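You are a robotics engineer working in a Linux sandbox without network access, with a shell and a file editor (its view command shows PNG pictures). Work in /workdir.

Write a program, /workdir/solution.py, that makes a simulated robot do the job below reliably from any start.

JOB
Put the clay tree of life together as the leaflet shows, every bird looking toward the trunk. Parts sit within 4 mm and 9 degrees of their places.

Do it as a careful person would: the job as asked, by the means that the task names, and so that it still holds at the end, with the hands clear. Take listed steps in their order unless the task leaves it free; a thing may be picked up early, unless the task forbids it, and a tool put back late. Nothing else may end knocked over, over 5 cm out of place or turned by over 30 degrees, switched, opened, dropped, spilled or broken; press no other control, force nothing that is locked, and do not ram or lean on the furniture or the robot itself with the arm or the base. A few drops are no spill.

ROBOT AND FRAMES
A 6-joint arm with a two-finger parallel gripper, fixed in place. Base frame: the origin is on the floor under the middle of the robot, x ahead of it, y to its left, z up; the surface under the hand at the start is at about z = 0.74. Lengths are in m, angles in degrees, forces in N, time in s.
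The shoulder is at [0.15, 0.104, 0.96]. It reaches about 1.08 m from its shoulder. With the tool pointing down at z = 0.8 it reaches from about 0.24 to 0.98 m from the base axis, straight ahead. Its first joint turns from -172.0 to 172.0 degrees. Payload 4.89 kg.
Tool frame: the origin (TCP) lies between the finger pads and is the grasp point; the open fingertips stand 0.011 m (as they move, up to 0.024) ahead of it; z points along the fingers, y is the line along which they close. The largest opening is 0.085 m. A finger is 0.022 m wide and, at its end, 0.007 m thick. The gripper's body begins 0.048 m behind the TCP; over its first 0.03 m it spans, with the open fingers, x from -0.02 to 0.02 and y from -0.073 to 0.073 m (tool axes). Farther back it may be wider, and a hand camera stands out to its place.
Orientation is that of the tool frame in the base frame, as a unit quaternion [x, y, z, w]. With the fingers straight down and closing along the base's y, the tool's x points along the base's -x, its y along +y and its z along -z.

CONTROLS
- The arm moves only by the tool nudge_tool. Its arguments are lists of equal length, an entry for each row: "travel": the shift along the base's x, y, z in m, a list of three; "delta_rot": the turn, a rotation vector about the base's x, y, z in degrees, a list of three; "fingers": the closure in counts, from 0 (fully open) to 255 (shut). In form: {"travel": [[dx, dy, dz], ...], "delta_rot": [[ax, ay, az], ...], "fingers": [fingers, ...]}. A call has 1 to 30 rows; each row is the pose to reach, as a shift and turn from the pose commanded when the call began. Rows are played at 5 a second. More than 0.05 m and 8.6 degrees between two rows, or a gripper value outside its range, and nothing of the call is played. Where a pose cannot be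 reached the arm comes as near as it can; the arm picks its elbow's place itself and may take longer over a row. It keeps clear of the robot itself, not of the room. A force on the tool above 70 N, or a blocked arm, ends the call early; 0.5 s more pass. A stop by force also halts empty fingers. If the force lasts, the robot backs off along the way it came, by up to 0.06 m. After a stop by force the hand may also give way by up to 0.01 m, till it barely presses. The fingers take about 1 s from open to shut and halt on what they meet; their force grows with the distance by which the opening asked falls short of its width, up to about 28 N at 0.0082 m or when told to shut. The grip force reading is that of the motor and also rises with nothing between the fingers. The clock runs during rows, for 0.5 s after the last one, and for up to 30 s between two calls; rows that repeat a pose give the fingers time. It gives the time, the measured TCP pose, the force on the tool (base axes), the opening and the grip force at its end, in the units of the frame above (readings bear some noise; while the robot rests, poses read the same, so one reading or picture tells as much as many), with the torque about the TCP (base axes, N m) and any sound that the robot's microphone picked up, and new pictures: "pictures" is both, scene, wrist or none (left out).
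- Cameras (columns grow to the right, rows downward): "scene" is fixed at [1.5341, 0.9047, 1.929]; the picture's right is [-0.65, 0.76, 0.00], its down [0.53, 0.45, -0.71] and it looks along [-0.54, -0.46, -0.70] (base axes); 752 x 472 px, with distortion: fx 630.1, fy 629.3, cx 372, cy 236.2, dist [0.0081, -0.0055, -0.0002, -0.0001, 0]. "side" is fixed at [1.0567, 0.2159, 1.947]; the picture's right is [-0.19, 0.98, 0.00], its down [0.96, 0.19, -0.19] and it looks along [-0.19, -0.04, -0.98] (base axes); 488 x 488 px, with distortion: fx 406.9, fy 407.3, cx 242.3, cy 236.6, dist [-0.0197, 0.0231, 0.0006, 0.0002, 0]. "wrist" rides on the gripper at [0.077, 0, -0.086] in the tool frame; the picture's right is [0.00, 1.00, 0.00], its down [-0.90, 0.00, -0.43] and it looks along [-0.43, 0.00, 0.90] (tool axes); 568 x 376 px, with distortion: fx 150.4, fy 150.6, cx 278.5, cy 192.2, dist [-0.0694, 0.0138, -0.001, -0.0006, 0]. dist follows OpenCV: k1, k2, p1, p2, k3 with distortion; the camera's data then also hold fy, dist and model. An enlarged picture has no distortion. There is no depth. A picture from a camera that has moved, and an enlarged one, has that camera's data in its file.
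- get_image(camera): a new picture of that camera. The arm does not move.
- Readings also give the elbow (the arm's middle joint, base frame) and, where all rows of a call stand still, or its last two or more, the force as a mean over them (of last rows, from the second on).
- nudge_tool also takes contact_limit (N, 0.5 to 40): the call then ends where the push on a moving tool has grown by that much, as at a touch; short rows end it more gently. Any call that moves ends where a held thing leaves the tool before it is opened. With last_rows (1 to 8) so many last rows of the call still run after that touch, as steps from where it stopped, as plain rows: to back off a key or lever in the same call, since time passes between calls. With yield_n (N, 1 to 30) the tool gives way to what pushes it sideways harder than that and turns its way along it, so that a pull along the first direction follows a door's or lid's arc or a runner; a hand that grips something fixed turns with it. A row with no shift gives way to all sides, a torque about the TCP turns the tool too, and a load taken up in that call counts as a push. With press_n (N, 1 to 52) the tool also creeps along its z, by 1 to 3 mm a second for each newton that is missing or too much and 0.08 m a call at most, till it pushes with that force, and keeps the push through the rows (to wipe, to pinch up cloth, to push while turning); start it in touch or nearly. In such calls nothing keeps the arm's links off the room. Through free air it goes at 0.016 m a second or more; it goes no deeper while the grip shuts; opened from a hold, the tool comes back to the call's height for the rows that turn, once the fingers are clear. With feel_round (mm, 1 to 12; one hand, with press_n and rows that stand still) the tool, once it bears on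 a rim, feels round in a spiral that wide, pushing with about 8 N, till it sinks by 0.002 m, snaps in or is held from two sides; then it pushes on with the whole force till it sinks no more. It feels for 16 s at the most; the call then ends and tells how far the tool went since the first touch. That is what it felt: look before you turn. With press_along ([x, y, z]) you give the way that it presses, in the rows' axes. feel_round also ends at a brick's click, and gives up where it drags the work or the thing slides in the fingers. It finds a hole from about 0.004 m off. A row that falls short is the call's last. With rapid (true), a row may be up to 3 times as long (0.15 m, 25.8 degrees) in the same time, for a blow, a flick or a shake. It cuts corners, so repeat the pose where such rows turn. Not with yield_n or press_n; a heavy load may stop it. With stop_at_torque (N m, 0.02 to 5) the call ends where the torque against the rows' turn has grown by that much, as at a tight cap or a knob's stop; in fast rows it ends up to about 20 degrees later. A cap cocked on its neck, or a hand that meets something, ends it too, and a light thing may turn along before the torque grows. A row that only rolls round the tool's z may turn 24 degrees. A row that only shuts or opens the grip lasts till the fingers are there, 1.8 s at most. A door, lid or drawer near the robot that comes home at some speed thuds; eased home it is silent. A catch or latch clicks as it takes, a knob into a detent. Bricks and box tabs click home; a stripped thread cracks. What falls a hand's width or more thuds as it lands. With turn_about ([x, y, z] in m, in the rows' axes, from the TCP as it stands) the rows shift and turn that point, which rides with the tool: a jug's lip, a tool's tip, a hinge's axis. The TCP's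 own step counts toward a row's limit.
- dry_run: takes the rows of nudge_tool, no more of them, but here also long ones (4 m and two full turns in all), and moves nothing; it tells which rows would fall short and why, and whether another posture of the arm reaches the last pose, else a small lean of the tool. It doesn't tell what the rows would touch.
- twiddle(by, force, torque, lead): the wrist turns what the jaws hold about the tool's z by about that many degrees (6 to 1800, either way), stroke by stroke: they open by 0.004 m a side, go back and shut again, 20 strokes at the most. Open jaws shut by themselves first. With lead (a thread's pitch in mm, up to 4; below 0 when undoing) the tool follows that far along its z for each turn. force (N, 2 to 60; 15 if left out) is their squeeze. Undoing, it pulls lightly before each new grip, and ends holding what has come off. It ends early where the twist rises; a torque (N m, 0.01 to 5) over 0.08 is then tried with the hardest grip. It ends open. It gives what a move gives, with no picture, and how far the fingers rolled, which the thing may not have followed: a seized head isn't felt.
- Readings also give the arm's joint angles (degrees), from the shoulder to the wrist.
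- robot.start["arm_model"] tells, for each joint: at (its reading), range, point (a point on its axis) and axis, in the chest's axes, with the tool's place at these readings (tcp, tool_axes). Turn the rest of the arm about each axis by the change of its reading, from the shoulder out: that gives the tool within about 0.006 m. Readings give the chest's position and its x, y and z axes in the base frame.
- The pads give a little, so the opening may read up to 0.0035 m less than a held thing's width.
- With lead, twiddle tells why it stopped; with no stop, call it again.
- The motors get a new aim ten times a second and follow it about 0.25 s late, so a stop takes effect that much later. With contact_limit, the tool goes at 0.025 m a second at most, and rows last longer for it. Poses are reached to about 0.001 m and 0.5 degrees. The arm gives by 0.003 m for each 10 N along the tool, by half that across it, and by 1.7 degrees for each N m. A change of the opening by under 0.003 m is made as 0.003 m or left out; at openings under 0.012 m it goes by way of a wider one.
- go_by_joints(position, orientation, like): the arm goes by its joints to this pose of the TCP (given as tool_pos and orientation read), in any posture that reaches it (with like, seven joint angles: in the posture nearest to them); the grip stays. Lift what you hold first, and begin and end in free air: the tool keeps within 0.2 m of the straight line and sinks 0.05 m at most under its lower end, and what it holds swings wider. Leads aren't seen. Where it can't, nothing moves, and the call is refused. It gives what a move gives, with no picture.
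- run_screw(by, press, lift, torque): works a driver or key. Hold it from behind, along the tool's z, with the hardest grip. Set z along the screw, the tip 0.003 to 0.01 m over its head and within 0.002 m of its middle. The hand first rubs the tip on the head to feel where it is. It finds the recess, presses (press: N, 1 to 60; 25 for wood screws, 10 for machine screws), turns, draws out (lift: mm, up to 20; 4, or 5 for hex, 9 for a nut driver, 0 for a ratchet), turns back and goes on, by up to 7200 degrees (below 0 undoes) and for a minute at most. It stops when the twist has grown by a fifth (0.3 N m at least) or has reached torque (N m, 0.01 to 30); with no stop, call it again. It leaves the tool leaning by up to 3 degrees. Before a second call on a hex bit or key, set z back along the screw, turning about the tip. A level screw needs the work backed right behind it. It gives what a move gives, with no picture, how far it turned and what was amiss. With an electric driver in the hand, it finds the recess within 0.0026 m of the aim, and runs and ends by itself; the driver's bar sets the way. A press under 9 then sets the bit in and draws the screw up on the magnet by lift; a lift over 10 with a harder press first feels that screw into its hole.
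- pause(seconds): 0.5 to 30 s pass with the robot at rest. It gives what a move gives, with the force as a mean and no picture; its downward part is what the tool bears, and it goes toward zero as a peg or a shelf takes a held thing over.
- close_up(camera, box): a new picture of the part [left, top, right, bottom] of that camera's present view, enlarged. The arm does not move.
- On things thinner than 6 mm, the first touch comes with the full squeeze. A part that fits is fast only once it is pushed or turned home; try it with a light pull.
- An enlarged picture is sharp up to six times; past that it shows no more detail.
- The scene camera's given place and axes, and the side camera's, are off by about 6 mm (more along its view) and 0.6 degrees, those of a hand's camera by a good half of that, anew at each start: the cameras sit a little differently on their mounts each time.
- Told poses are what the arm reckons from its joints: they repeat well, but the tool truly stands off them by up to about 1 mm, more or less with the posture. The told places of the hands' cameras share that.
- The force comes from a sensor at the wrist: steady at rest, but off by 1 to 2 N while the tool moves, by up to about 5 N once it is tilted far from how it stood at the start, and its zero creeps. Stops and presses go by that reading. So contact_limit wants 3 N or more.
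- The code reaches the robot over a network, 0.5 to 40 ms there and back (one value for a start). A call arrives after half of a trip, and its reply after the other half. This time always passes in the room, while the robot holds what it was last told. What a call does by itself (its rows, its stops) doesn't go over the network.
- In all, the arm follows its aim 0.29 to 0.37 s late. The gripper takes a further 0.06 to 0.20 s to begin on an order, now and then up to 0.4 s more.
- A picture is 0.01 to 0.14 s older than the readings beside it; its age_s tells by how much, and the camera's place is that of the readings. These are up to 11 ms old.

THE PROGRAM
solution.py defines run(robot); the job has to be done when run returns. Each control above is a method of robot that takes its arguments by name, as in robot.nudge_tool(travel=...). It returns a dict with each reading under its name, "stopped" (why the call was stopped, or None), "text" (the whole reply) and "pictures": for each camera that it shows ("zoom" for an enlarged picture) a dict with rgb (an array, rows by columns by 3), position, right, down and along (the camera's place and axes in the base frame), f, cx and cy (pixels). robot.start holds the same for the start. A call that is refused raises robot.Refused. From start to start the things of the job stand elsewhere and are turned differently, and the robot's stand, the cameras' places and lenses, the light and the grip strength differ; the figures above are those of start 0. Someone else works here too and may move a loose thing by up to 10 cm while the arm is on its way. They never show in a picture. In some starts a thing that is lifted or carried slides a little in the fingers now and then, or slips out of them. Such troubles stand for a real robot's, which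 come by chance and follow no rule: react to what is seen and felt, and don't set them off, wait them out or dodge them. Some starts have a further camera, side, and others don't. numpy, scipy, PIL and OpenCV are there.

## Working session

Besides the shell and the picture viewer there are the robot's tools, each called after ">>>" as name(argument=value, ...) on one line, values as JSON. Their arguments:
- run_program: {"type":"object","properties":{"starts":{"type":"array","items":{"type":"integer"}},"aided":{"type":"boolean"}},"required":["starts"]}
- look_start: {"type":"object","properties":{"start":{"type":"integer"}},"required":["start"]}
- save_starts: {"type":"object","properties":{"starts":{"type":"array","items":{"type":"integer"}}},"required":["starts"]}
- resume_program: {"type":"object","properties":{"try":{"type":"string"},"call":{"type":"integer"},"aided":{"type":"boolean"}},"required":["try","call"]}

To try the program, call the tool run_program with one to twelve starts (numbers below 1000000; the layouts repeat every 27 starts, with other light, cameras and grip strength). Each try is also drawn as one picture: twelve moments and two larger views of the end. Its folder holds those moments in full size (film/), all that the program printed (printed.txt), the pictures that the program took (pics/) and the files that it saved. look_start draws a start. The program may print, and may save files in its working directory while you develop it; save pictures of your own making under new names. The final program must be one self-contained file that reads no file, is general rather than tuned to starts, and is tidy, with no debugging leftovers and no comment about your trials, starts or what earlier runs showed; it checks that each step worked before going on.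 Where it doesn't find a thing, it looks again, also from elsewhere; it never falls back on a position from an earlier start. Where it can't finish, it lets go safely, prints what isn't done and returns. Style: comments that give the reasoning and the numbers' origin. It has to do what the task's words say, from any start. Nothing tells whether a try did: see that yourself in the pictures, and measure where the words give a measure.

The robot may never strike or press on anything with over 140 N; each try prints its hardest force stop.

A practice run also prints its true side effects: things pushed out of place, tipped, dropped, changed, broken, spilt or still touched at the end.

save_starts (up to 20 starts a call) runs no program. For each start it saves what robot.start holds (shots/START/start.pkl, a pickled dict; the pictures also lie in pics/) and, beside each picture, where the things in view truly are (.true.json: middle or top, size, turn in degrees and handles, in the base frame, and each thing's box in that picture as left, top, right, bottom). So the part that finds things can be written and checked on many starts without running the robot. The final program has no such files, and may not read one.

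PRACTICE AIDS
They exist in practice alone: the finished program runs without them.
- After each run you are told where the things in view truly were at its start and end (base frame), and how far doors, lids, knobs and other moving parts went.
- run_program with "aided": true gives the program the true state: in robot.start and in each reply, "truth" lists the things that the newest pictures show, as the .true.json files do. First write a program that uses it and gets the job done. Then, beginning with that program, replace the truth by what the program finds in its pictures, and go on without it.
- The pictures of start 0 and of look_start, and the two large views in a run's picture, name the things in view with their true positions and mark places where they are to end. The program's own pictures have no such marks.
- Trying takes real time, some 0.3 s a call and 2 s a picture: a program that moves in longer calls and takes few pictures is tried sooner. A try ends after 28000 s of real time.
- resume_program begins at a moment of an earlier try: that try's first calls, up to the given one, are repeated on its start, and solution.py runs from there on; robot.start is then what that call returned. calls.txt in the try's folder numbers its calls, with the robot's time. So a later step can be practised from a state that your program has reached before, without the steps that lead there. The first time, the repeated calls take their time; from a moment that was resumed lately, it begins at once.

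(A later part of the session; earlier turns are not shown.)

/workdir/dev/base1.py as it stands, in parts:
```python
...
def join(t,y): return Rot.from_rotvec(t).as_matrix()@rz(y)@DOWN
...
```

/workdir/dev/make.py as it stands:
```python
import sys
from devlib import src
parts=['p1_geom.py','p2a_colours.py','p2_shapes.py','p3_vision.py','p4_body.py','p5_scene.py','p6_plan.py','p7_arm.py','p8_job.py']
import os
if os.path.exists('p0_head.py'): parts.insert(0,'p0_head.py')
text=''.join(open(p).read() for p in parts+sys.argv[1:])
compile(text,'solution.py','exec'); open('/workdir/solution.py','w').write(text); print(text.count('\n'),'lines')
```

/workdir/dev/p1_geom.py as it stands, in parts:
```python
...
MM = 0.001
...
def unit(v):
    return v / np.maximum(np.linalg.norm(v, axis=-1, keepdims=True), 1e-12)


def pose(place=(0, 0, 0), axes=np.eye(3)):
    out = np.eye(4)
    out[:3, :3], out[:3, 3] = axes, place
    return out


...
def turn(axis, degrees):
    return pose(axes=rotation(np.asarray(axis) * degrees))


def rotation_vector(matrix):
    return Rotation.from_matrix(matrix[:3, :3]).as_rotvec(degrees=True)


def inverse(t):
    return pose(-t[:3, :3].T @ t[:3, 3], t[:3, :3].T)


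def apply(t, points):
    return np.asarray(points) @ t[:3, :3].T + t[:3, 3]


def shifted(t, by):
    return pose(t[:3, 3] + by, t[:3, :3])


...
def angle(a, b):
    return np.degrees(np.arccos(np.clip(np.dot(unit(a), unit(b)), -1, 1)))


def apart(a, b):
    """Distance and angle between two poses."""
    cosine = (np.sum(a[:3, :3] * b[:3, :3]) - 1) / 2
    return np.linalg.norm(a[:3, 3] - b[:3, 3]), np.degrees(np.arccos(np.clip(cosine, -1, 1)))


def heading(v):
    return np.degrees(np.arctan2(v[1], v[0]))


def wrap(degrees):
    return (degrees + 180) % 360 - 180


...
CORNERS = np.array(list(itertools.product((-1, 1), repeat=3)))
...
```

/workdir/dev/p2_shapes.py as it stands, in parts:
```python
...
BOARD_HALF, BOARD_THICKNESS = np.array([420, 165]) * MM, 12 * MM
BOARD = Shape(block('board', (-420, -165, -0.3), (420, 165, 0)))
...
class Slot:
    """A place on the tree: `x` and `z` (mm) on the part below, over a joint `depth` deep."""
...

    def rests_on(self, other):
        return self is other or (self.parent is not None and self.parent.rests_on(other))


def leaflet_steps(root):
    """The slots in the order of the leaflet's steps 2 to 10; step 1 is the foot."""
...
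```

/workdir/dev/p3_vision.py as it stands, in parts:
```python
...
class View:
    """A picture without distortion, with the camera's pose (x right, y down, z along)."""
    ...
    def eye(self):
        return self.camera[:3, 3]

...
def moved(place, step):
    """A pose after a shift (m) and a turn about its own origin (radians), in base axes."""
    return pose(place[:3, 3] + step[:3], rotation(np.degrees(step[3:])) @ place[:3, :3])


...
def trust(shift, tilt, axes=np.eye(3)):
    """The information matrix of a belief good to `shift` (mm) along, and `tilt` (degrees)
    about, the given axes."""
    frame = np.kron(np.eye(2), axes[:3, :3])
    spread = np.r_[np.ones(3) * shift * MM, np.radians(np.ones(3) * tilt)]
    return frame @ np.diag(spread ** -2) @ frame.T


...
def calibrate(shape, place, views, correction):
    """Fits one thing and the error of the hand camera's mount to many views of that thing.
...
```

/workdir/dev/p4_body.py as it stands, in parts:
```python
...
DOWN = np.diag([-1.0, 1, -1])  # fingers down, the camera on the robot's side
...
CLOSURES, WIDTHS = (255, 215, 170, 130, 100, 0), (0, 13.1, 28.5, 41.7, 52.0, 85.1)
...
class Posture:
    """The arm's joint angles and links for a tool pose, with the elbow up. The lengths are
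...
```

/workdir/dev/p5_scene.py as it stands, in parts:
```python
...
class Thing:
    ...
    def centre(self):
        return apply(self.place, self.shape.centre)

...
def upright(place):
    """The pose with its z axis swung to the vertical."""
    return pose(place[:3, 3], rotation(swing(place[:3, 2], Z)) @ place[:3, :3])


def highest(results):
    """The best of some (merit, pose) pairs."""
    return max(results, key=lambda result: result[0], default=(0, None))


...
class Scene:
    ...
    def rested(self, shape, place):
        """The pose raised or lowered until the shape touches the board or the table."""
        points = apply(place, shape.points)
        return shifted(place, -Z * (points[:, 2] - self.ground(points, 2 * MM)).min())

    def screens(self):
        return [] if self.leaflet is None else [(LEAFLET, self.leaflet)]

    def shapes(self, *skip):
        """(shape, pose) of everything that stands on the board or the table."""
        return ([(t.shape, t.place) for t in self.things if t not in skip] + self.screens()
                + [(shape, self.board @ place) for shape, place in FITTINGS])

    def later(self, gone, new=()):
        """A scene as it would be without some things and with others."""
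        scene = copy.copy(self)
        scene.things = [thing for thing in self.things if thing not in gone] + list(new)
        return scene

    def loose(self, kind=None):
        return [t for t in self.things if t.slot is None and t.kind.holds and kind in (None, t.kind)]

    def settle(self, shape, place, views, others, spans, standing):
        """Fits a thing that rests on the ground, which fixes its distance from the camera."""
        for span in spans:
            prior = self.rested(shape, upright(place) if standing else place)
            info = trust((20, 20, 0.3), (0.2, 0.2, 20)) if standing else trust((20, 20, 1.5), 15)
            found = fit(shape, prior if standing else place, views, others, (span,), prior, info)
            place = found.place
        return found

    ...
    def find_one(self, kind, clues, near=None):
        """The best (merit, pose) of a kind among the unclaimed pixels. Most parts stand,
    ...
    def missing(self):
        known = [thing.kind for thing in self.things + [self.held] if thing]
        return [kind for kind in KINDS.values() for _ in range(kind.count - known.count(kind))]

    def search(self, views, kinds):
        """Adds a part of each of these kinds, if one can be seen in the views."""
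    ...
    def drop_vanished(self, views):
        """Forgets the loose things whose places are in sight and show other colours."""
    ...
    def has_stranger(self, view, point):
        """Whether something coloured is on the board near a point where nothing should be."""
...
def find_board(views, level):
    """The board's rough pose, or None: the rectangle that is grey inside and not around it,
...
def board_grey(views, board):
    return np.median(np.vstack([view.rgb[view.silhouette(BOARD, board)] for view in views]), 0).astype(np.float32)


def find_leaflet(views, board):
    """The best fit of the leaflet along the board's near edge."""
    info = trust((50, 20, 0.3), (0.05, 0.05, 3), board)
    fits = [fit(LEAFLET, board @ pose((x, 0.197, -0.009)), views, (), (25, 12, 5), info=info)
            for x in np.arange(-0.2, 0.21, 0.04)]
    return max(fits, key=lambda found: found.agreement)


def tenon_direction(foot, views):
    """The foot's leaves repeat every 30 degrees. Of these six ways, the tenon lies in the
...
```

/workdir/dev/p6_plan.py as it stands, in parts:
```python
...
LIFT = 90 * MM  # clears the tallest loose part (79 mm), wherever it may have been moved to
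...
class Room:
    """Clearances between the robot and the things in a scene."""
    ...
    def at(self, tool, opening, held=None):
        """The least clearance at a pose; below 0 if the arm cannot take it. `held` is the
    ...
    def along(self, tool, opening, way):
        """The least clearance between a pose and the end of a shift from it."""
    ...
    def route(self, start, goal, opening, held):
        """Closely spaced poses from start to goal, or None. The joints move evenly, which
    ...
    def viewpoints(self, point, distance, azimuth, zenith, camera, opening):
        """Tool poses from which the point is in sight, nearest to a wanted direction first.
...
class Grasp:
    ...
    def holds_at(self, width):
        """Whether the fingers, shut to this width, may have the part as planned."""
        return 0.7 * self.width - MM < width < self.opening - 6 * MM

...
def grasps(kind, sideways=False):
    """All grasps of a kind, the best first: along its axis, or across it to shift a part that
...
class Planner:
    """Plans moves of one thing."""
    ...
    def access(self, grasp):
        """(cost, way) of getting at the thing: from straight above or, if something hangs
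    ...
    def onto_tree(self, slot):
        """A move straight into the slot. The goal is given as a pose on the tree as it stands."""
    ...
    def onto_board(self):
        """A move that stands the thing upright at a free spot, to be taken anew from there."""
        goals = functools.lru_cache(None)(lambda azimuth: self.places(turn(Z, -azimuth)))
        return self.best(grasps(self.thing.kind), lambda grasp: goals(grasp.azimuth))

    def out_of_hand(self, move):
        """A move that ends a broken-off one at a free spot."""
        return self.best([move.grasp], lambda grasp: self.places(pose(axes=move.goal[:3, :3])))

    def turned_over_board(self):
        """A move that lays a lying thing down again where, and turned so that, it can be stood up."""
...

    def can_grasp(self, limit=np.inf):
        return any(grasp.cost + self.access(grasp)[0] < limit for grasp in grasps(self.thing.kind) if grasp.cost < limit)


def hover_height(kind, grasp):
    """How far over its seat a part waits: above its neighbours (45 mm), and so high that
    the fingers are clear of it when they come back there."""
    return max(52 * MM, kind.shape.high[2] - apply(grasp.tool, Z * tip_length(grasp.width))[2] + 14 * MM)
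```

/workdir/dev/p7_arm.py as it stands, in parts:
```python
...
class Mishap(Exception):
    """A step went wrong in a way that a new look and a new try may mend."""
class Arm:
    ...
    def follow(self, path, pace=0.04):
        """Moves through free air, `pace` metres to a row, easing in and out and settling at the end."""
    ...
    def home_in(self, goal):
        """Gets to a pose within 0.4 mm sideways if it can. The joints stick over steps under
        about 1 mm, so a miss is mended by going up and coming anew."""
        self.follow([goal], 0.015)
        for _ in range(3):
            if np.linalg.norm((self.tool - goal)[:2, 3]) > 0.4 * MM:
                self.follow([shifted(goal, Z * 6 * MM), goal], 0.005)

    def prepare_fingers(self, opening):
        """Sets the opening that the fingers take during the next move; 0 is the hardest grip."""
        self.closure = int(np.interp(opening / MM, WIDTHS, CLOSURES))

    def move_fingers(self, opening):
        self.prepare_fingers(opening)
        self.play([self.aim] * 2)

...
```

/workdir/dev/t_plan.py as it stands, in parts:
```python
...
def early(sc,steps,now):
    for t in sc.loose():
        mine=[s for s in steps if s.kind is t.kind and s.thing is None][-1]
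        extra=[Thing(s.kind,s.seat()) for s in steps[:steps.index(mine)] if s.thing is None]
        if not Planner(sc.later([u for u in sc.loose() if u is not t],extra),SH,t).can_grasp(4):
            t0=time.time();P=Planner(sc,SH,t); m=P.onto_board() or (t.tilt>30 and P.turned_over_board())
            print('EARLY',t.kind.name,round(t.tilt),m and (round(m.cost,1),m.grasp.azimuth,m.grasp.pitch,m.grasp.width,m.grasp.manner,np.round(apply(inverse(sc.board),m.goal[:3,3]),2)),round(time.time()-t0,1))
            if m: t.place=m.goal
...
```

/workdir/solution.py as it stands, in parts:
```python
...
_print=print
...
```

```bash
cd /workdir/dev; cat > p8_job.py <<'E'


# ---------------------------------------------------------------------------
# The job
# ---------------------------------------------------------------------------

class GiveUp(Exception):
    """Nothing more can be tried."""


def cube(point, half):
    return point + CORNERS * half


def about(point, axis, degrees):
    """A turn about an axis through a point."""
    return pose(point) @ turn(axis, degrees) @ pose(-point)


class Job:
    TABLE = 0.74  # as told; the foot later gives the board's true level
    # Where (mm; toward the trunk, and across) to aim at a joint, try by try. A bough that is
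    # pressed tips outward, which mends an aim too far out but not one too far in.
    AIMS = [(-0.2, 0), (-0.2, 0), (-1, 0), (0.6, 0), (-0.2, 0.9), (-0.2, -0.9), (-1.8, 0), (1.4, 0)]

    def __init__(self, robot):
        self.robot, self.arm = robot, Arm(robot)
        self.scene = Scene(pose((2, 0, self.TABLE + BOARD_THICKNESS)))
        self.root = Slot('foot', None, 0, 0, 0)
        self.steps = leaflet_steps(self.root)
        self.move, self.grip = None, None  # the move under way, and its thing's pose in the tool frame
        self.cleared = set()  # the slots before which room has been made
        self.strangers = 0  # how often something unknown was seen beside the part for this slot

    # ----- Getting about -----

    @property
    def load(self):
        return self.scene.held and (self.scene.held.shape, self.grip)

    def room(self):
        return Room(self.scene, self.arm.shoulder)

    def planner(self, thing, scene=None):
        return Planner(scene or self.scene, self.arm.shoulder, thing)

    def travel(self, goal, opening=None):
        """Goes to a pose in free air, if need be by way of poses above both ends. False if there is no way."""
        arm, room = self.arm, self.room()
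        width = max(arm.width, opening or 0)
        for up, down in itertools.product((0, 0.05, 0.13), repeat=2):
            start, end = shifted(arm.aim, Z * up), shifted(goal, Z * down)
            if min(room.at(tool, width, self.load) for tool in (start, end)) < 0:
                continue
            path = room.route(start, end, width, self.load)
            if path:
                if opening:
                    arm.prepare_fingers(opening)
                arm.follow(path + [goal], 0.03 if self.load else 0.045)
                return True
        return False

    def go(self, goal, opening=None):
        if not self.travel(goal, opening):
            raise Mishap('there is no free way for the hand')

    def look_from(self, point, distance, azimuth, zenith, points):
        """A list with one view of the points, taken from about that direction; empty if there is no such place."""
        arm = self.arm
        opening = arm.width if self.load else WIDTHS[-1] * MM
        places = self.room().viewpoints(point, distance, azimuth, zenith, arm.mount[:3, 3], opening)
        for tool in itertools.islice(places, 6):
            if self.travel(tool, None if self.load else opening):
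                return [arm.look(points, self.load)]
        return []

    # ----- Finding things -----

    def overview(self, round_):
        """Views of the whole board and the table round it; each round looks from other sides."""
        board = self.scene.board
        plans = ([(x, 0, 90, 15) for x in (-0.36, -0.12, 0.12, 0.36)],
                 [(x, 0, 90 - 70 * np.sign(x), 25) for x in (-0.48, -0.27, -0.09, 0.09, 0.27, 0.48)],
                 [(x, -0.05, 90 + 90 * np.sign(x), 38) for x in (-0.5, -0.3, -0.05, 0.05, 0.3, 0.5)])
        plan = plans[round_][::1 if apply(inverse(board), self.arm.tool[:3, 3])[0] < 0 else -1]
        return [view for x, y, azimuth, zenith in plan for view in
                self.look_from(apply(board, (x, y, 0)), 0.43, heading(board[:3, 0]) + azimuth, zenith,
                               apply(board, (x, y, 0) + CORNERS * (0.19, 0.23, 0)))]

    def locate_board(self):
        """From the fixed cameras or, failing that, with the hand's camera from high above."""
        level, arm = self.scene.level, self.arm
        views = [View(picture) for name, picture in self.robot.start['pictures'].items() if name != 'wrist']
        for pan in (None, 0, 40, -40):
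            if pan is not None:
                self.go(shifted(turn(Z, pan) @ pose((0.55, 0, 0.25), DOWN), arm.shoulder))
                views.append(View(self.robot.get_image(camera='wrist')['pictures']['wrist']))
            board = find_board(views, level)
            if board is not None:
                return board
        raise GiveUp('the board was not found')

    def fit_board(self, views):
        scene = self.scene
        info = trust((30, 30, 0.01), (0.01, 0.01, 3))
        scene.board = fit(BOARD, scene.board, views, scene.screens(), (25, 12, 6, 3), info=info).place
        scene.leaflet = find_leaflet(views, scene.board).place

    def views_round_foot(self):
        foot, ahead = self.scene.foot, heading(self.scene.board[:3, 1])
        sides = ((-140, 28), (-70, 8), (0, 25), (70, 8), (140, 25))
        sides = sides[::1 if Posture(self.arm.tool, self.arm.shoulder).angles[5] > 0 else -1]
        return [view for turned, zenith in sides for view in
                self.look_from(foot.centre, 0.24, ahead + turned, zenith, cube(foot.centre, (0.065, 0.065, 0.03)))]

    def calibrate_on_foot(self):
        """Measures the foot and the camera's mount together. False unless all views agree."""
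        arm, foot, views = self.arm, self.scene.foot, self.views_round_foot()
        place, correction = calibrate(foot.shape, foot.place, views, arm.correction)
        agreements = [fit(foot.shape, place, [view], (), (1,), info=trust(0.01, 0.01)).agreement for view in views]
        if len(views) < 3 or min(agreements) < 0.6:
            return False
        foot.place, arm.correction = tenon_direction(upright(place), views), correction
        foot.slot, self.root.thing = self.root, foot
        return True

    def first_survey(self):
        """Finds the board, the leaflet and the foot, sets the camera right on the foot, and finds the parts."""
        arm, scene = self.arm, self.scene
        arm.follow([shifted(arm.aim, Z * max(self.TABLE + 0.38 - arm.aim[2, 3], 0))])  # above the leaflet
        scene.board = self.locate_board()
        for round_ in (0, 0, 1, 2):
            views = self.overview(round_)
            arm.grey[:] = board_grey(views, scene.board)
            self.fit_board(views)
            scene.things = []
            scene.search(views, [self.root.kind])
            if scene.foot and self.calibrate_on_foot():
                break
        else:
            raise GiveUp('the foot was not found')
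        for view in views:
            view.camera = view.told @ arm.correction
        scene.board[2, 3] = scene.foot.place[2, 3]
        self.fit_board(views)
        self.survey(views)

    def survey(self, views):
        """Finds the loose parts in an overview, and looks from other sides for any that are missing."""
        scene = self.scene
        scene.drop_vanished(views)
        scene.search(views, scene.missing())
        for round_ in (1, 2):
            if scene.missing():
                scene.search(self.overview(round_), scene.missing())

    def inspect(self, thing):
        """Settles what a doubtful thing is and how it lies, from two sides."""
        scene, half = self.scene, thing.shape.radius + 25 * MM
        toward = heading(self.arm.shoulder - thing.centre)
        distance = max(0.22, 2.2 * thing.shape.radius)
        views = [view for turned in (-50, 50) for view in
                 self.look_from(thing.centre, distance, toward + turned, 32, cube(thing.centre, (half, half, 0.02)))]
        scene.things.remove(thing)
        merit, place = scene.find_one(thing.kind, scene.clues(views), thing.centre)
        if merit < 0.68:
            scene.phantoms.append(thing)
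            raise Mishap(f'what looked like the {thing.kind.name} is not')
        thing.place, thing.views, thing.doubtful = place, views, False
        scene.things.append(thing)

    def look_at(self, thing):
        half = min(thing.shape.radius, 0.1) + 12 * MM
        return self.arm.look(cube(thing.centre, (half, half, thing.shape.centre[2])))

    def confirm(self, thing):
        """Measures a loose thing from where the hand waits over it."""
        scene, kind, view = self.scene, thing.kind, self.look_at(thing)
        others, standing = scene.later([thing]), thing.tilt < 2
        clues = others.clues([view])
        spins = np.arange(0, kind.symmetry or 1, 180 if 'bough' in kind.name else 45) if standing else [0]
        merit, place = highest(others.judge(thing.shape, thing.place @ turn(Z, spin), clues, others.shapes(),
                                            (5, 3, 2, 1), standing) for spin in spins)
        if merit < 0.7:
            scene.things.remove(thing)
            raise Mishap(f'the {kind.name} is no longer where it was')
        if not standing:
            place = scene.settle(thing.shape, place, [view] + thing.views, others.shapes(), (2, 1), False).place
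        thing.place = place
        self.mind_strangers(view, thing.centre)

    def mind_strangers(self, view, point):
        """Asks for a new survey, though not time and again, if something unknown is near a point."""
        if self.strangers < 1 and self.scene.has_stranger(view, point):
            self.strangers += 1
            raise Mishap('something has come into the way')

    # ----- Taking and setting down -----

    def take(self, move):
        """Picks the thing up. False if it turned out to stand so that the move needs a new plan."""
        arm, scene, thing, grasp = self.arm, self.scene, move.thing, move.grasp
        planned = thing.place
        self.go(shifted(planned @ grasp.tool, move.way), grasp.opening)
        self.confirm(thing)
        distance, turned = apart(planned, thing.place)
        if distance > 5 * MM or turned > 15 or self.planner(thing).access(grasp)[1] is None:
            return False
        above = shifted(thing.place @ grasp.tool, move.way)
        arm.follow([above], 0.01)
        try:
            grip = self.close_on(move)
        except Mishap:
            arm.move_fingers(grasp.opening)
            arm.follow([above], 0.015)
            raise
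        finally:
            scene.things.remove(thing)
        scene.held, self.move, self.grip, thing.views = thing, move, grip, []
        arm.follow([shifted(arm.aim, move.way)], 0.012)
        return True

    def close_on(self, move):
        """Brings the fingers round the thing and shuts them; returns its pose in the tool frame.
        A last look just before the fingers get there shows whether it has been moved meanwhile."""
        arm, thing, grasp = self.arm, move.thing, move.grasp
        tool = thing.place @ grasp.tool
        for goal in (shifted(tool, unit(move.way) * min(grasp.overlap + 10 * MM, 0.08)), tool):
            if arm.feel(goal, 4 * MM, 4) and apart(arm.tool, goal)[0] > 2 * MM:
                raise Mishap(f'the hand met something on its way to the {thing.kind.name}')
            if goal is not tool:
                found = fit(thing.shape, thing.place, [self.look_at(thing)], self.scene.shapes(thing), (2, 1),
                            info=trust(1, 1))
                if found.count > 60 and found.agreement < 0.35:
                    raise Mishap(f'the {thing.kind.name} is no longer where it was')
        grip = inverse(arm.tool) @ thing.place
        arm.move_fingers(0)
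        if not grasp.holds_at(arm.width):
            raise Mishap(f'the fingers missed the {thing.kind.name}')
        return grip

    def look_at_load(self, points):
        """Measures how the thing sits in the fingers, in a view that takes in these points too;
        returns the view and the share of matching edges. One view hardly tells a shift toward the
        camera from a slide down the fingers, so the height is let go only where the rest won't fit."""
        arm, shape = self.arm, self.scene.held.shape
        near = shape.points[abs(shape.points[:, 0]) < 0.055][::7]
        view = arm.look(np.vstack([apply(arm.tool @ self.grip, 1.15 * (near - shape.centre) + shape.centre), points]))
        expected = view.hand @ self.grip
        frame = turn(Z, heading(view.hand[:3, 1]) - 90)  # upright, with y along the closing
        firm, slid, free = (fit(shape, expected, [view], (), spans, info=trust(shift, tilt, frame))
                            for spans, shift, tilt in (((2, 1), (1, 1, 0.03), (0.7, 0.7, 3)),
                                                       ((8, 5, 3, 2, 1), (0.1, 1, 5), (0.7, 0.7, 3)),
                                                       ((8, 5, 3, 2, 1), (3, 2, 4), (3, 10, 12))))
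        strayed = abs((firm.place - expected)[:3, 3] @ frame[:3, 0]) > 0.9 * MM
        merits = [firm.agreement - 0.06 * strayed, slid.agreement - 0.04, free.agreement - 0.08]
        found = (firm, slid, free)[np.argmax(merits)]
        if found.agreement > 0.35:
            self.grip = inverse(view.hand) @ found.place
        view.screens.append((shape, view.hand @ self.grip))
        return view, found.agreement

    def let_go(self, rise):
        arm, scene, thing = self.arm, self.scene, self.scene.held
        thing.place = arm.tool @ self.grip
        arm.move_fingers(self.move.grasp.opening)
        scene.things.append(thing)
        scene.held = None
        arm.follow([shifted(arm.aim, Z * rise)], 0.012)

    def set_down(self, move):
        """Puts the thing in the fingers on the board."""
        arm, scene, thing = self.arm, self.scene, self.scene.held
        self.go(shifted(move.goal @ inverse(self.grip), Z * LIFT))
        spot = apply(move.goal, thing.shape.centre)
        self.mind_strangers(self.look_at_load(cube(spot, (0.03, 0.03, 0)))[0], spot)
        tool = move.goal @ inverse(self.grip)
        if self.room().at(tool, arm.width) < 0:  # it has slid so that the hand can't stand it straight
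            tool = shifted(move.goal @ move.grasp.tool, Z * 5 * MM)
        arm.follow([shifted(tool, Z * LIFT)], 0.01)
        if not arm.feel(shifted(tool, Z * 4 * MM), 4 * MM, 4):
            arm.feel(shifted(tool, -Z * 6 * MM), 0.6 * MM, 3)
        if arm.tool[2, 3] > tool[2, 3] + 8 * MM or not self.move.grasp.holds_at(arm.width):
            arm.follow([shifted(tool, Z * LIFT)], 0.015)
            raise Mishap(f'the {thing.kind.name} could not be set down')
        self.let_go(LIFT)
        thing.place = scene.rested(thing.shape, thing.place if thing.tilt > 30 else upright(thing.place))
        self.confirm(thing)

    # ----- Measuring the tree -----

    def relocate(self, slot, place):
        """Gives a part on the tree a new pose, and takes along what it carries."""
        change = place @ inverse(slot.thing.place)
        for other in [self.root] + self.steps:
            if other.thing and other.rests_on(slot):
                other.thing.place = change @ other.thing.place

    def refit(self, slot, views):
        """Measures a part on the tree and returns the share of its edges that match. It stands
        level at the height that the parts below give it, which one view could not tell as well.
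        A bough may have swung by some degrees in the play of its joints."""
        thing, start = slot.thing, upright(slot.thing.place)
        if slot.parent:
            start[2, 3] = slot.seat()[2, 3]
        best = None
        for twist in (0, 2, -2, 4, -4) if 'bough' in thing.kind.name else (0,):
            self.relocate(slot, start @ turn(Z, twist))
            found = fit(thing.shape, thing.place, views, self.scene.shapes(thing), (4, 2, 1),
                        info=trust((0.5, 0.5, 0.03), (0.03, 0.03, 2)))
            best = found if best is None or found.agreement > best.agreement + 0.05 else best
            if best.agreement > 0.75:
                break
        self.relocate(slot, best.place if best.agreement > 0.35 else start)
        return best.agreement if best.count > 20 else 0.5  # what is hidden is taken on trust

    def views_of_tree(self):
        """Views of the whole tree from both of its broad sides."""
        foot = self.scene.foot.place
        top = max(slot.thing.centre[2] for slot in [self.root] + self.steps if slot.thing) - foot[2, 3] + 0.04
        box = apply(foot, cube(Z * top / 2, (0.16, 0.04, top / 2)))
        return [view for side in (90, -90) for view in
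                self.look_from(apply(foot, Z * top * 0.6), 0.3, heading(foot[:3, 0]) + side, 42, box)]

    def follow_tree(self, views):
        """Finds the foot anew after it has been moved, and its spin by the parts on it."""
        scene, foot = self.scene, self.scene.foot
        tree = [slot.thing for slot in [self.root] + self.steps if slot.thing]
        others = scene.later(tree)
        merit, place = others.find_one(foot.kind, others.clues(views))
        if merit < 0.5:
            raise GiveUp('the foot was not found again')
        self.relocate(self.root, place)
        views = self.views_of_tree() if tree[1:] else self.views_round_foot()
        self.refit(self.root, views)

        def match(place):
            change = place @ inverse(foot.place)
            return sum(fit(t.shape, change @ t.place, views, (), (3, 2), info=trust(1, 1)).agreement for t in tree[1:])

        spun = [foot.place @ turn(Z, spin) for spin in range(0, 360, 30)]
        self.relocate(self.root, max(spun, key=match) if tree[1:] else tenon_direction(foot.place, views))

    def audit(self):
        """Checks every part on the tree from two sides against the job's 4 mm and 9 degrees, and
        empties the slots that fail. A part that left the fingers may have dropped into its slot."""
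        scene, views = self.scene, self.views_of_tree()
        due = self.due()
        if due and due.parent.thing and due.kind in scene.missing():
            self.register(due, Thing(due.kind, due.seat()))
            scene.things.append(due.thing)
        faults = []
        for slot in [slot for slot in self.steps if slot.thing]:
            thing = slot.thing
            if slot.parent.thing:
                self.refit(slot, views)
                found = fit(thing.shape, thing.place, views, scene.shapes(thing), (4, 2, 1), info=trust(3, 3))
                seen = found.agreement > 0.35 or (found.count < 40 and slot is not due)
                if seen and slot.admits(found.place):
                    continue
            scene.things.remove(thing)
            slot.thing = None
            faults += [slot.kind.name] * (slot is not due)
        return faults

    # ----- Building -----

    def due(self):
        return next((slot for slot in self.steps if slot.thing is None), None)

    def register(self, slot, thing):
        slot.thing, thing.slot = thing, slot

    def mount(self, move, slot):
        """Puts the thing in the fingers into its slot."""
        arm, thing, grasp = self.arm, self.scene.held, move.grasp
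        way_round = turn(Z, heading((inverse(slot.seat()) @ move.goal)[:3, 0]))
        height = hover_height(thing.kind, grasp)
        for aim in self.AIMS:
            tool = slot.seat() @ way_round @ inverse(self.grip)
            # A pitched hand waits back along its fingers, or the part would hide its seat.
            if not (grasp.pitch > 0 and self.travel(shifted(tool, tool[:3, 2] * height / tool[2, 2]))):
                self.go(shifted(tool, Z * height))
            view, agreement = self.look_at_load(cube(slot.seat()[:3, 3], (0.022, 0.022, 0.012)))
            if agreement < 0.35:
                raise Mishap(f'the {thing.kind.name} is not in the fingers as it should be')
            if self.refit(slot.parent, [view]) < 0.35:
                raise Mishap(f'the {slot.parent.kind.name} is no longer where it was')
            tool = slot.seat() @ way_round @ inverse(self.grip)
            inward = unit((self.scene.foot.place - slot.seat())[:3, 3] * (1, 1, 0)) if slot.lever else X
            tool = shifted(tool, (aim[0] * inward + aim[1] * np.cross(Z, inward)) * MM)
            if self.room().along(tool, grasp.opening, Z * height) < 0.5 * MM:
                raise Mishap(f'the {thing.kind.name} has slid too far in the fingers')
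            arm.follow([shifted(tool, Z * height)], 0.015)
            if self.insert(tool, slot):
                break
            arm.follow([shifted(tool, Z * height)], 0.012)
        else:
            raise Mishap(f'the {thing.kind.name} would not go in')
        self.register(slot, thing)
        self.let_go(height)
        if self.refit(slot, [self.look_at(thing)]) < 0.35 or not slot.admits(thing.place):
            raise Mishap(f'the {thing.kind.name} does not sit right')

    def insert(self, tool, slot):
        """Lowers the part onto its joint; True if it went all the way. The push lets the bevels
        guide it, and stays at a third of what tips the foot (12 N at the long bough's end)."""
        arm = self.arm
        arm.home_in(shifted(tool, Z * (slot.depth + 2 * MM)))
        arm.feel(shifted(tool, -Z * MM), 0.8 * MM, np.interp(slot.lever, (0.05, 0.135), (8, 4)))
        gap = arm.tool[2, 3] - tool[2, 3]
        return gap < 4 * MM and self.move.grasp.holds_at(arm.width) and (slot.lever < 0.06 or self.is_on(slot, gap))

    def is_on(self, slot, gap):
        """Far out, a part that misses its joint just tips the tree in the play of its joints,
        and the hand feels nothing. So a view has to tell whether the part below has given way."""
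        scene, below, seat = self.scene, slot.parent.thing, slot.seat()[:3, 3]
        view = self.arm.look(cube(seat + Z * 0.015, (0.06, 0.06, 0.02)), self.load)
        pivot = scene.foot.place[:3, 3] + Z * 0.6 * (seat[2] - scene.level)
        fits = []
        for drop in (-gap, slot.depth - gap):
            tipped = about(pivot, unit(np.cross(Z, seat - pivot)), np.degrees(drop / slot.lever))
            others = [(t.shape, tipped @ t.place) for t in scene.things if t.slot and t is not below]
            fits.append(fit(below.shape, tipped @ below.place, [view], others, (2, 1),
                            info=trust((1, 1, 0.03), (0.03, 0.03, 2))))
        return fits[0].count < 25 or fits[0].agreement > fits[1].agreement + 0.15

    def shift(self, things):
        """Moves one of these things to a free place on the board; False if none can be moved."""
        things = [thing for thing in things if thing.shifts < 4]
        moves = [self.planner(thing).onto_board() for thing in things]
        if not any(moves):
            moves = [self.planner(thing).turned_over_board() for thing in things if thing.tilt > 30]
        if not any(moves):
            return False
        move = min(filter(None, moves), key=lambda move: move.cost + move.thing.shifts)
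        if self.take(move):
            move.thing.shifts += 1
            self.set_down(move)
        return True

    def make_room(self):
        """Moves away a loose part that the tree would hang over by the time of its turn; False if there is none."""
        scene = self.scene
        for thing in scene.loose():
            last = max(i for i, slot in enumerate(self.steps) if slot.kind is thing.kind)
            tree = [Thing(slot.kind, slot.seat()) for slot in self.steps[:last] if slot.thing is None]
            rest = [other for other in scene.loose() if other is not thing]
            if abs(apply(inverse(scene.foot.place), thing.centre)[1]) < 0.13 and thing.shifts < 2:
                cost = self.planner(thing, scene.later(rest, tree)).grasp_cost(4)
                if cost > self.planner(thing, scene.later(rest)).grasp_cost(3) + 1 and self.shift([thing]):
                    return True
        return False

    def advance(self, slot):
        """Does the next thing that brings a part into this slot."""
        scene = self.scene
        for thing in scene.loose():
            if thing.doubtful:
                return self.inspect(thing)
        if 'trunk' in slot.kind.name and slot not in self.cleared:
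            if self.make_room():
                return
            self.cleared.add(slot)
            faults = self.audit() if slot.parent is not self.root else []  # the last chance to mend the lower tier
            if faults:
                raise Mishap(f'the {faults[0]} is not in its place')
        things = scene.loose(slot.kind)
        if not things:
            raise Mishap(f'the {slot.kind.name} was not found')
        moves = [self.planner(thing).onto_tree(slot) for thing in things]
        if any(moves):
            move = min(filter(None, moves), key=lambda move: move.cost)
            if self.take(move):
                self.mount(move, slot)
                self.strangers = 0
                print(f'Placed the {slot.kind.name}.')
        elif not self.shift(things) and not any(self.shift([other]) for other in scene.neighbours(things)):
            raise GiveUp(f'the {slot.kind.name} cannot be taken')

    def empty_hand(self):
        """Sets down what the fingers still hold."""
        arm, scene = self.arm, self.scene
        if scene.held:
            scene.held.place = arm.tool @ self.grip
            move = self.planner(scene.held).out_of_hand(self.move)
            if move is None:
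                raise GiveUp(f'there is no room to set the {scene.held.kind.name} down')
            self.set_down(move)

    def recover(self):
        """Takes stock after a mishap: the fingers, the foot, the tree and the table."""
        arm, scene = self.arm, self.scene
        if scene.held:
            arm.move_fingers(0)
            if not self.move.grasp.holds_at(arm.width):
                scene.held = None
        views = self.overview(0)
        if self.refit(self.root, views) < 0.6:
            self.follow_tree(views)
        if self.steps[0].thing or self.steps[0].kind in scene.missing():
            self.audit()
        self.survey(views)
        self.empty_hand()

    def build(self):
        self.first_survey()
        mishaps = dict.fromkeys(self.steps + [None], 0)
        troubled = False
        for _ in range(120):
            slot = self.due()
            try:
                if troubled:
                    self.recover()
                elif slot:
                    self.advance(slot)
                else:
                    faults = self.audit()
                    if not faults:
                        return
                    raise Mishap(f'the {faults[0]} is not in its place')
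                troubled = False
            except Mishap as mishap:
                mishaps[slot] += 1
                if mishaps[slot] > 6:
                    raise GiveUp(mishap)
                print(f'Looking again: {mishap}.')
                troubled = True
        raise GiveUp('it took too many tries')

    def withdraw(self):
        """Leaves the hand empty, and high above everything."""
        arm = self.arm
        self.empty_hand()
        self.travel(shifted(arm.aim, Z * max(self.scene.level + 0.4 - arm.aim[2, 3], 0)))


def run(robot):
    job = Job(robot)
    try:
        job.build()
        print('The tree is complete.')
    except (GiveUp, Mishap) as reason:
        left = ', '.join(slot.kind.name for slot in job.steps if slot.thing is None)
        print(f'Stopped because {reason}. Not placed: {left}.')
    try:
        job.withdraw()
    except (GiveUp, Mishap) as reason:
        print(f'The hand could not withdraw: {reason}.')
E
python - <<'E'
def sub(path,old,new):
    s=open(path).read(); assert s.count(old)==1,(path,old,s.count(old)); open(path,'w').write(s.replace(old,new))
sub('p2_shapes.py',"""    def rests_on(self, other):""","""    def admits(self, place):
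        \"\"\"Whether a pose is that of the seat, with a margin inside the job's 4 mm and 9 degrees.\"\"\"
        off, symmetry = inverse(self.seat()) @ place, self.kind.symmetry
        spin = abs(wrap(heading(off[:3, 0]) * 360 / symmetry)) * symmetry / 360 if symmetry else 0
        return np.linalg.norm(off[:3, 3]) < 3.5 * MM and np.hypot(angle(off[:3, 2], Z), spin) < 8

    def rests_on(self, other):""")
sub('p6_plan.py',"""    def can_grasp(self, limit=np.inf):
        return any(grasp.cost + self.access(grasp)[0] < limit for grasp in grasps(self.thing.kind) if grasp.cost < limit)
""","""    def grasp_cost(self, limit):
        \"\"\"The cost of the cheapest way to take hold of the thing, up to a limit.\"\"\"
        for grasp in grasps(self.thing.kind):
            if grasp.cost < limit:
                limit = min(limit, grasp.cost + self.access(grasp)[0])
        return limit
""")
sub('p5_scene.py',"""    def settle(self, shape""","""    def neighbours(self, things):
        \"\"\"The other loose things within the hand's span of these, the nearest first.\"\"\"
        def distance(other):
            points = apply(other.place, other.shape.points[::9])
            return min(np.linalg.norm(points - thing.centre, axis=1).min() for thing in things)

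        return sorted((t for t in self.loose() if t not in things and distance(t) < 0.075), key=distance)

    def settle(self, shape""")
E
cat > hooks.py <<'E'


# ======================= development hooks (not in the final file) =======================
import pickle, time, traceback
LOG=dict(views=[],events=[]); JOB=[None]
def _f(v,k=1000,n=1): return '('+','.join(f'{x*k:.{n}f}' for x in np.ravel(v))+')'
def _rel(a,b):
    d=inverse(a)@b; return _f(d[:3,3])+_f(rotation_vector(d),1)
def say(*a):
    with open('log.txt','a') as f: _print(f'[{_T[0]:4.0f}]',*a,file=f)
_T=[0]; TAG=['']; SLOT=[None]; _print=print
_note=Arm.note
def note(self,reply):
    _note(self,reply); _T[0]=reply.get('t',0); self.reply=reply
    txt=reply.get('text','')
    for w in ('heard',):
        if w in txt: say('   TEXT',[l for l in txt.splitlines() if w in l]); break
Arm.note=note
_look=Arm.look
def look(self,points,load=None):
    v=_look(self,points,load); v.n=len(LOG['views']); J=JOB[0]; S=J.scene
    th=S.things+([S.held] if S.held else [])
    LOG['views'].append(dict(rgb=cv2.imencode('.png',v.rgb)[1],f=v.f,centre=v.centre,told=v.told,camera=v.camera,hand=v.hand,grey=v.grey.copy(),width=self.width,t=_T[0],tag=TAG[0],force=self.force,tool=self.tool,slot=SLOT[0] and J.steps.index(SLOT[0]),slots=[th.index(x.thing) if x.thing in th else None for x in J.steps],
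        things=[(t.kind.name,t.place,t.slot is not None) for t in th],board=S.board.copy(),leaflet=S.leaflet,held=S.held and (S.held.kind.name,J.grip,-1)))
    return v
Arm.look=look
_feel=Arm.feel
def feel(self,goal,step,limit):
    a=self.tool; r=_feel(self,goal,step,limit)
    if r or step<0.002: say(f'   feel from {_f((a-goal)[:3,3])} to {_f((self.tool-goal)[:3,3])} F{_f(self.force,1)}',(r or '')[:60])
    return r
Arm.feel=feel
_mf=Arm.move_fingers
def mf(self,o):
    _mf(self,o)
    if o==0: say(f'   shut {self.width*1000:.1f} F{_f(self.force,1)}')
Arm.move_fingers=mf
_fit=fit
FITS=[]
def fit(shape,place,views,*a,**k):
    r=_fit(shape,place,views,*a,**k); FITS.append((r,place,shape)); del FITS[:-80]; return r
def _ag(f): return f'{f.agreement:.2f}/{f.count}'
def wrapm(cls,name,before=None,after=None):
    orig=getattr(cls,name)
    def w(self,*a,**k):
        c=before(self,*a,**k) if before else None
        try: r=orig(self,*a,**k)
        except Exception as e:
            if after: after(self,c,e,*a,**k)
            raise
        if after: after(self,c,r,*a,**k)
        return r
    setattr(cls,name,w)
def _things(J): return '; '.join(f'{t.kind.name}{_f(t.centre,1,3)}{t.tilt:.0f}{"?"*bool(t.doubtful)}' for t in J.scene.loose() if t.doubtful)+' MISSING '+str([k.name for k in J.scene.missing()])
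def _nv(): return f'v{len(LOG["views"])-1}'
wrapm(Job,'calibrate_on_foot',None,lambda J,c,r:say('calib',_nv(),r,'corr',_rel(np.eye(4),J.arm.correction),'foot',_f(J.scene.foot.place[:3,3],1,4),round(heading(J.scene.foot.place[:3,0]),1),[_ag(f[0]) for f in FITS[-5:]]))
wrapm(Job,'survey',None,lambda J,c,r,v:say('survey',_nv(),_things(J)))
wrapm(Job,'follow_tree',None,lambda J,c,r,v:say('follow_tree',_nv(),_f(J.scene.foot.place[:3,3],1,4),round(heading(J.scene.foot.place[:3,0]),1)))
wrapm(Job,'inspect',lambda J,t:t.place,lambda J,c,r,t:say('inspect',_nv(),t.kind.name,_rel(c,t.place),f'tilt {t.tilt:.0f}',r or ''))
wrapm(Job,'take',lambda J,m:say(f'TAKE {m.thing.kind.name} at {_f(m.thing.centre,1,3)} tilt {m.thing.tilt:.0f} cost {m.cost:.1f} az {m.grasp.azimuth} pitch {m.grasp.pitch} w {m.grasp.width*1000:.0f} manner {m.grasp.manner} way {m.way[2]*1000:.0f} to {_f(m.goal[:3,3],1,3)}'))
_judge=Scene.judge; MER=[]
def judge(self,*a,**k):
    r=_judge(self,*a,**k); MER.append(round(float(r[0]),2)); del MER[:-8]; return r
Scene.judge=judge
wrapm(Job,'confirm',lambda J,t:(MER.clear(),t.place)[1],lambda J,c,r,t:say('   confirm',_nv(),_rel(c,t.place),sorted(MER)[::-1][:2],r or ''))
wrapm(Job,'close_on',None,lambda J,c,r,m:say('   near',_nv(),_ag(FITS[-1][0]),_rel(FITS[-1][1],FITS[-1][0].place)))
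wrapm(Job,'look_at_load',lambda J,*a:J.grip,lambda J,c,r,*a:say('   load',_nv(),_rel(c,J.grip),' '.join(_ag(f[0]) for f in FITS[-3:]),f'w {J.arm.width*1000:.1f}'))
def _tw(J,s):
    return f'twist {wrap(2*(heading(s.thing.place[:3,0])-heading(J.scene.foot.place[:3,0])))/2:.1f}'
QUIET=[False]
wrapm(Job,'refit',lambda J,s,v:(s.thing.place,SLOT[0] and SLOT[0].seat()),lambda J,c,r,s,v:QUIET[0] or say('   refit',s.kind.name,_nv(),_ag(FITS[-1][0]),*(('seat moved',_rel(c[1],SLOT[0].seat())) if SLOT[0] and SLOT[0].parent is s else ('moved',_rel(c[0],s.thing.place),'off',s.parent and _rel(s.seat(),s.thing.place))),_tw(J,s)))
wrapm(Job,'is_on',None,lambda J,c,r,s,g:say('   is_on',_nv(),r,f'gap {g*1000:.1f}',_ag(FITS[-2][0]),_ag(FITS[-1][0])))
wrapm(Job,'mount',lambda J,m,s:SLOT.__setitem__(0,s),lambda J,c,r,m,s:SLOT.__setitem__(0,None))
AUD=[]
_adm=Slot.admits
def adm(self,place):
    r=_adm(self,place)
    if QUIET[0]:
        off=inverse(self.seat())@place; AUD.append(f'{self.kind.name[:9]} {_ag(FITS[-1][0])} {np.linalg.norm(off[:3,3])*1000:.1f}mm {angle(off[:3,2],Z):.1f}d'+('' if r else ' BAD'))
    return r
Slot.admits=adm
wrapm(Job,'audit',lambda J:(QUIET.__setitem__(0,True),AUD.clear()),lambda J,c,r:(QUIET.__setitem__(0,False),say('AUDIT',_nv(),r,'; '.join(AUD),[_tw(J,s) for s in J.steps if s.thing and 'bough' in s.kind.name])))
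def print(*a,**k):
    if not str(a[0]).startswith('Placed'): _print(*a,**k)
    say('>>',*a)
_init=Job.__init__
def init(self,robot):
    _init(self,robot); JOB[0]=self
Job.__init__=init
_run=run
def run(robot):
    try: _run(robot)
    except Exception: print(traceback.format_exc())
    finally:
        J=JOB[0]; LOG['things']=[(t.kind.name,t.place,t.slot is not None) for t in J.scene.things]
        pickle.dump(LOG,open('views.pkl','wb')); say('cpu',time.process_time())
E
python make.py hooks.py; sed -i 's/can_grasp(4)/grasp_cost(4)<4/; s/if not Planner(sc.later(\[u for u in sc.loose() if u is not t\],extra),SH,t).grasp_cost(4)<4/if Planner(sc.later([u for u in sc.loose() if u is not t],extra),SH,t).grasp_cost(4)>Planner(sc.later([u for u in sc.loose() if u is not t]),SH,t).grasp_cost(3)+1/' t_plan.py; export OMP_NUM_THREADS=1 OPENBLAS_NUM_THREADS=1; (timeout 500 python t_plan.py 0 2 3 4 8 > /tmp/pa.txt 2>&1 &) ; timeout 500 python t_plan.py 9 10 11 12 13 > /tmp/pb.txt 2>&1; sleep 20; grep -h -v -E "s TREE c=0\.[0-9] [^|]*$" /tmp/pa.txt /tmp/pb.txt | cut -c1-220
```

```text
2155 lines
fk/ik 8.881784197001252e-14
--- layout 9
sun              5.5s TURN c=0.6 az=270 p=-90 w=32 m=1 tilt=103 r=0.88 | BOARD c=4.3 az=270 p=-60 w=64 m=1 tilt=103 r=0.75 | TREE c=0.1 az=180 p=0 w=14 roll 37>99
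--- layout 10
pink flower      0.1s TREE c=1.4 az=0 p=10 w=18 roll -24>-91
--- layout 11
EARLY orange flower 0 (np.float64(0.1), 180, 0, 0.018000000000000002, 0, array([0.28, 0.02, 0.  ])) 0.1
--- layout 12
EARLY orange flower 0 (np.float64(2.1), 345, -30, 0.018000000000000002, 2, array([-0.32,  0.04, -0.  ])) 1.3
EARLY orange flower 0 (np.float64(0.4), 0, -10, 0.018000000000000002, 0, array([-0.38,  0.06,  0.  ])) 0.0
EARLY white bird 0 (np.float64(0.4), 180, -10, 0.018000000000000002, 0, array([ 0.12,  0.12, -0.  ])) 0.1
cup              0.1s TREE c=1.3 az=180 p=20 w=28 roll -150>-82
sun              6.1s TURN c=4.8 az=255 p=-130 w=32 m=1 tilt=102 r=1.02 | BOARD c=4.7 az=90 p=70 w=64 m=1 tilt=102 r=0.69 | TREE c=0.1 az=180 p=0 w=14 roll -12>-79
--- layout 13
blue bird        0.1s BOARD c=0.8 az=270 p=0 w=43 m=1 tilt=0 r=0.80 | TREE c=0.1 az=0 p=0 w=18 roll -99>-91
short bough      1.3s TREE c=2.6 az=270 p=30 w=18 roll 118>6
```

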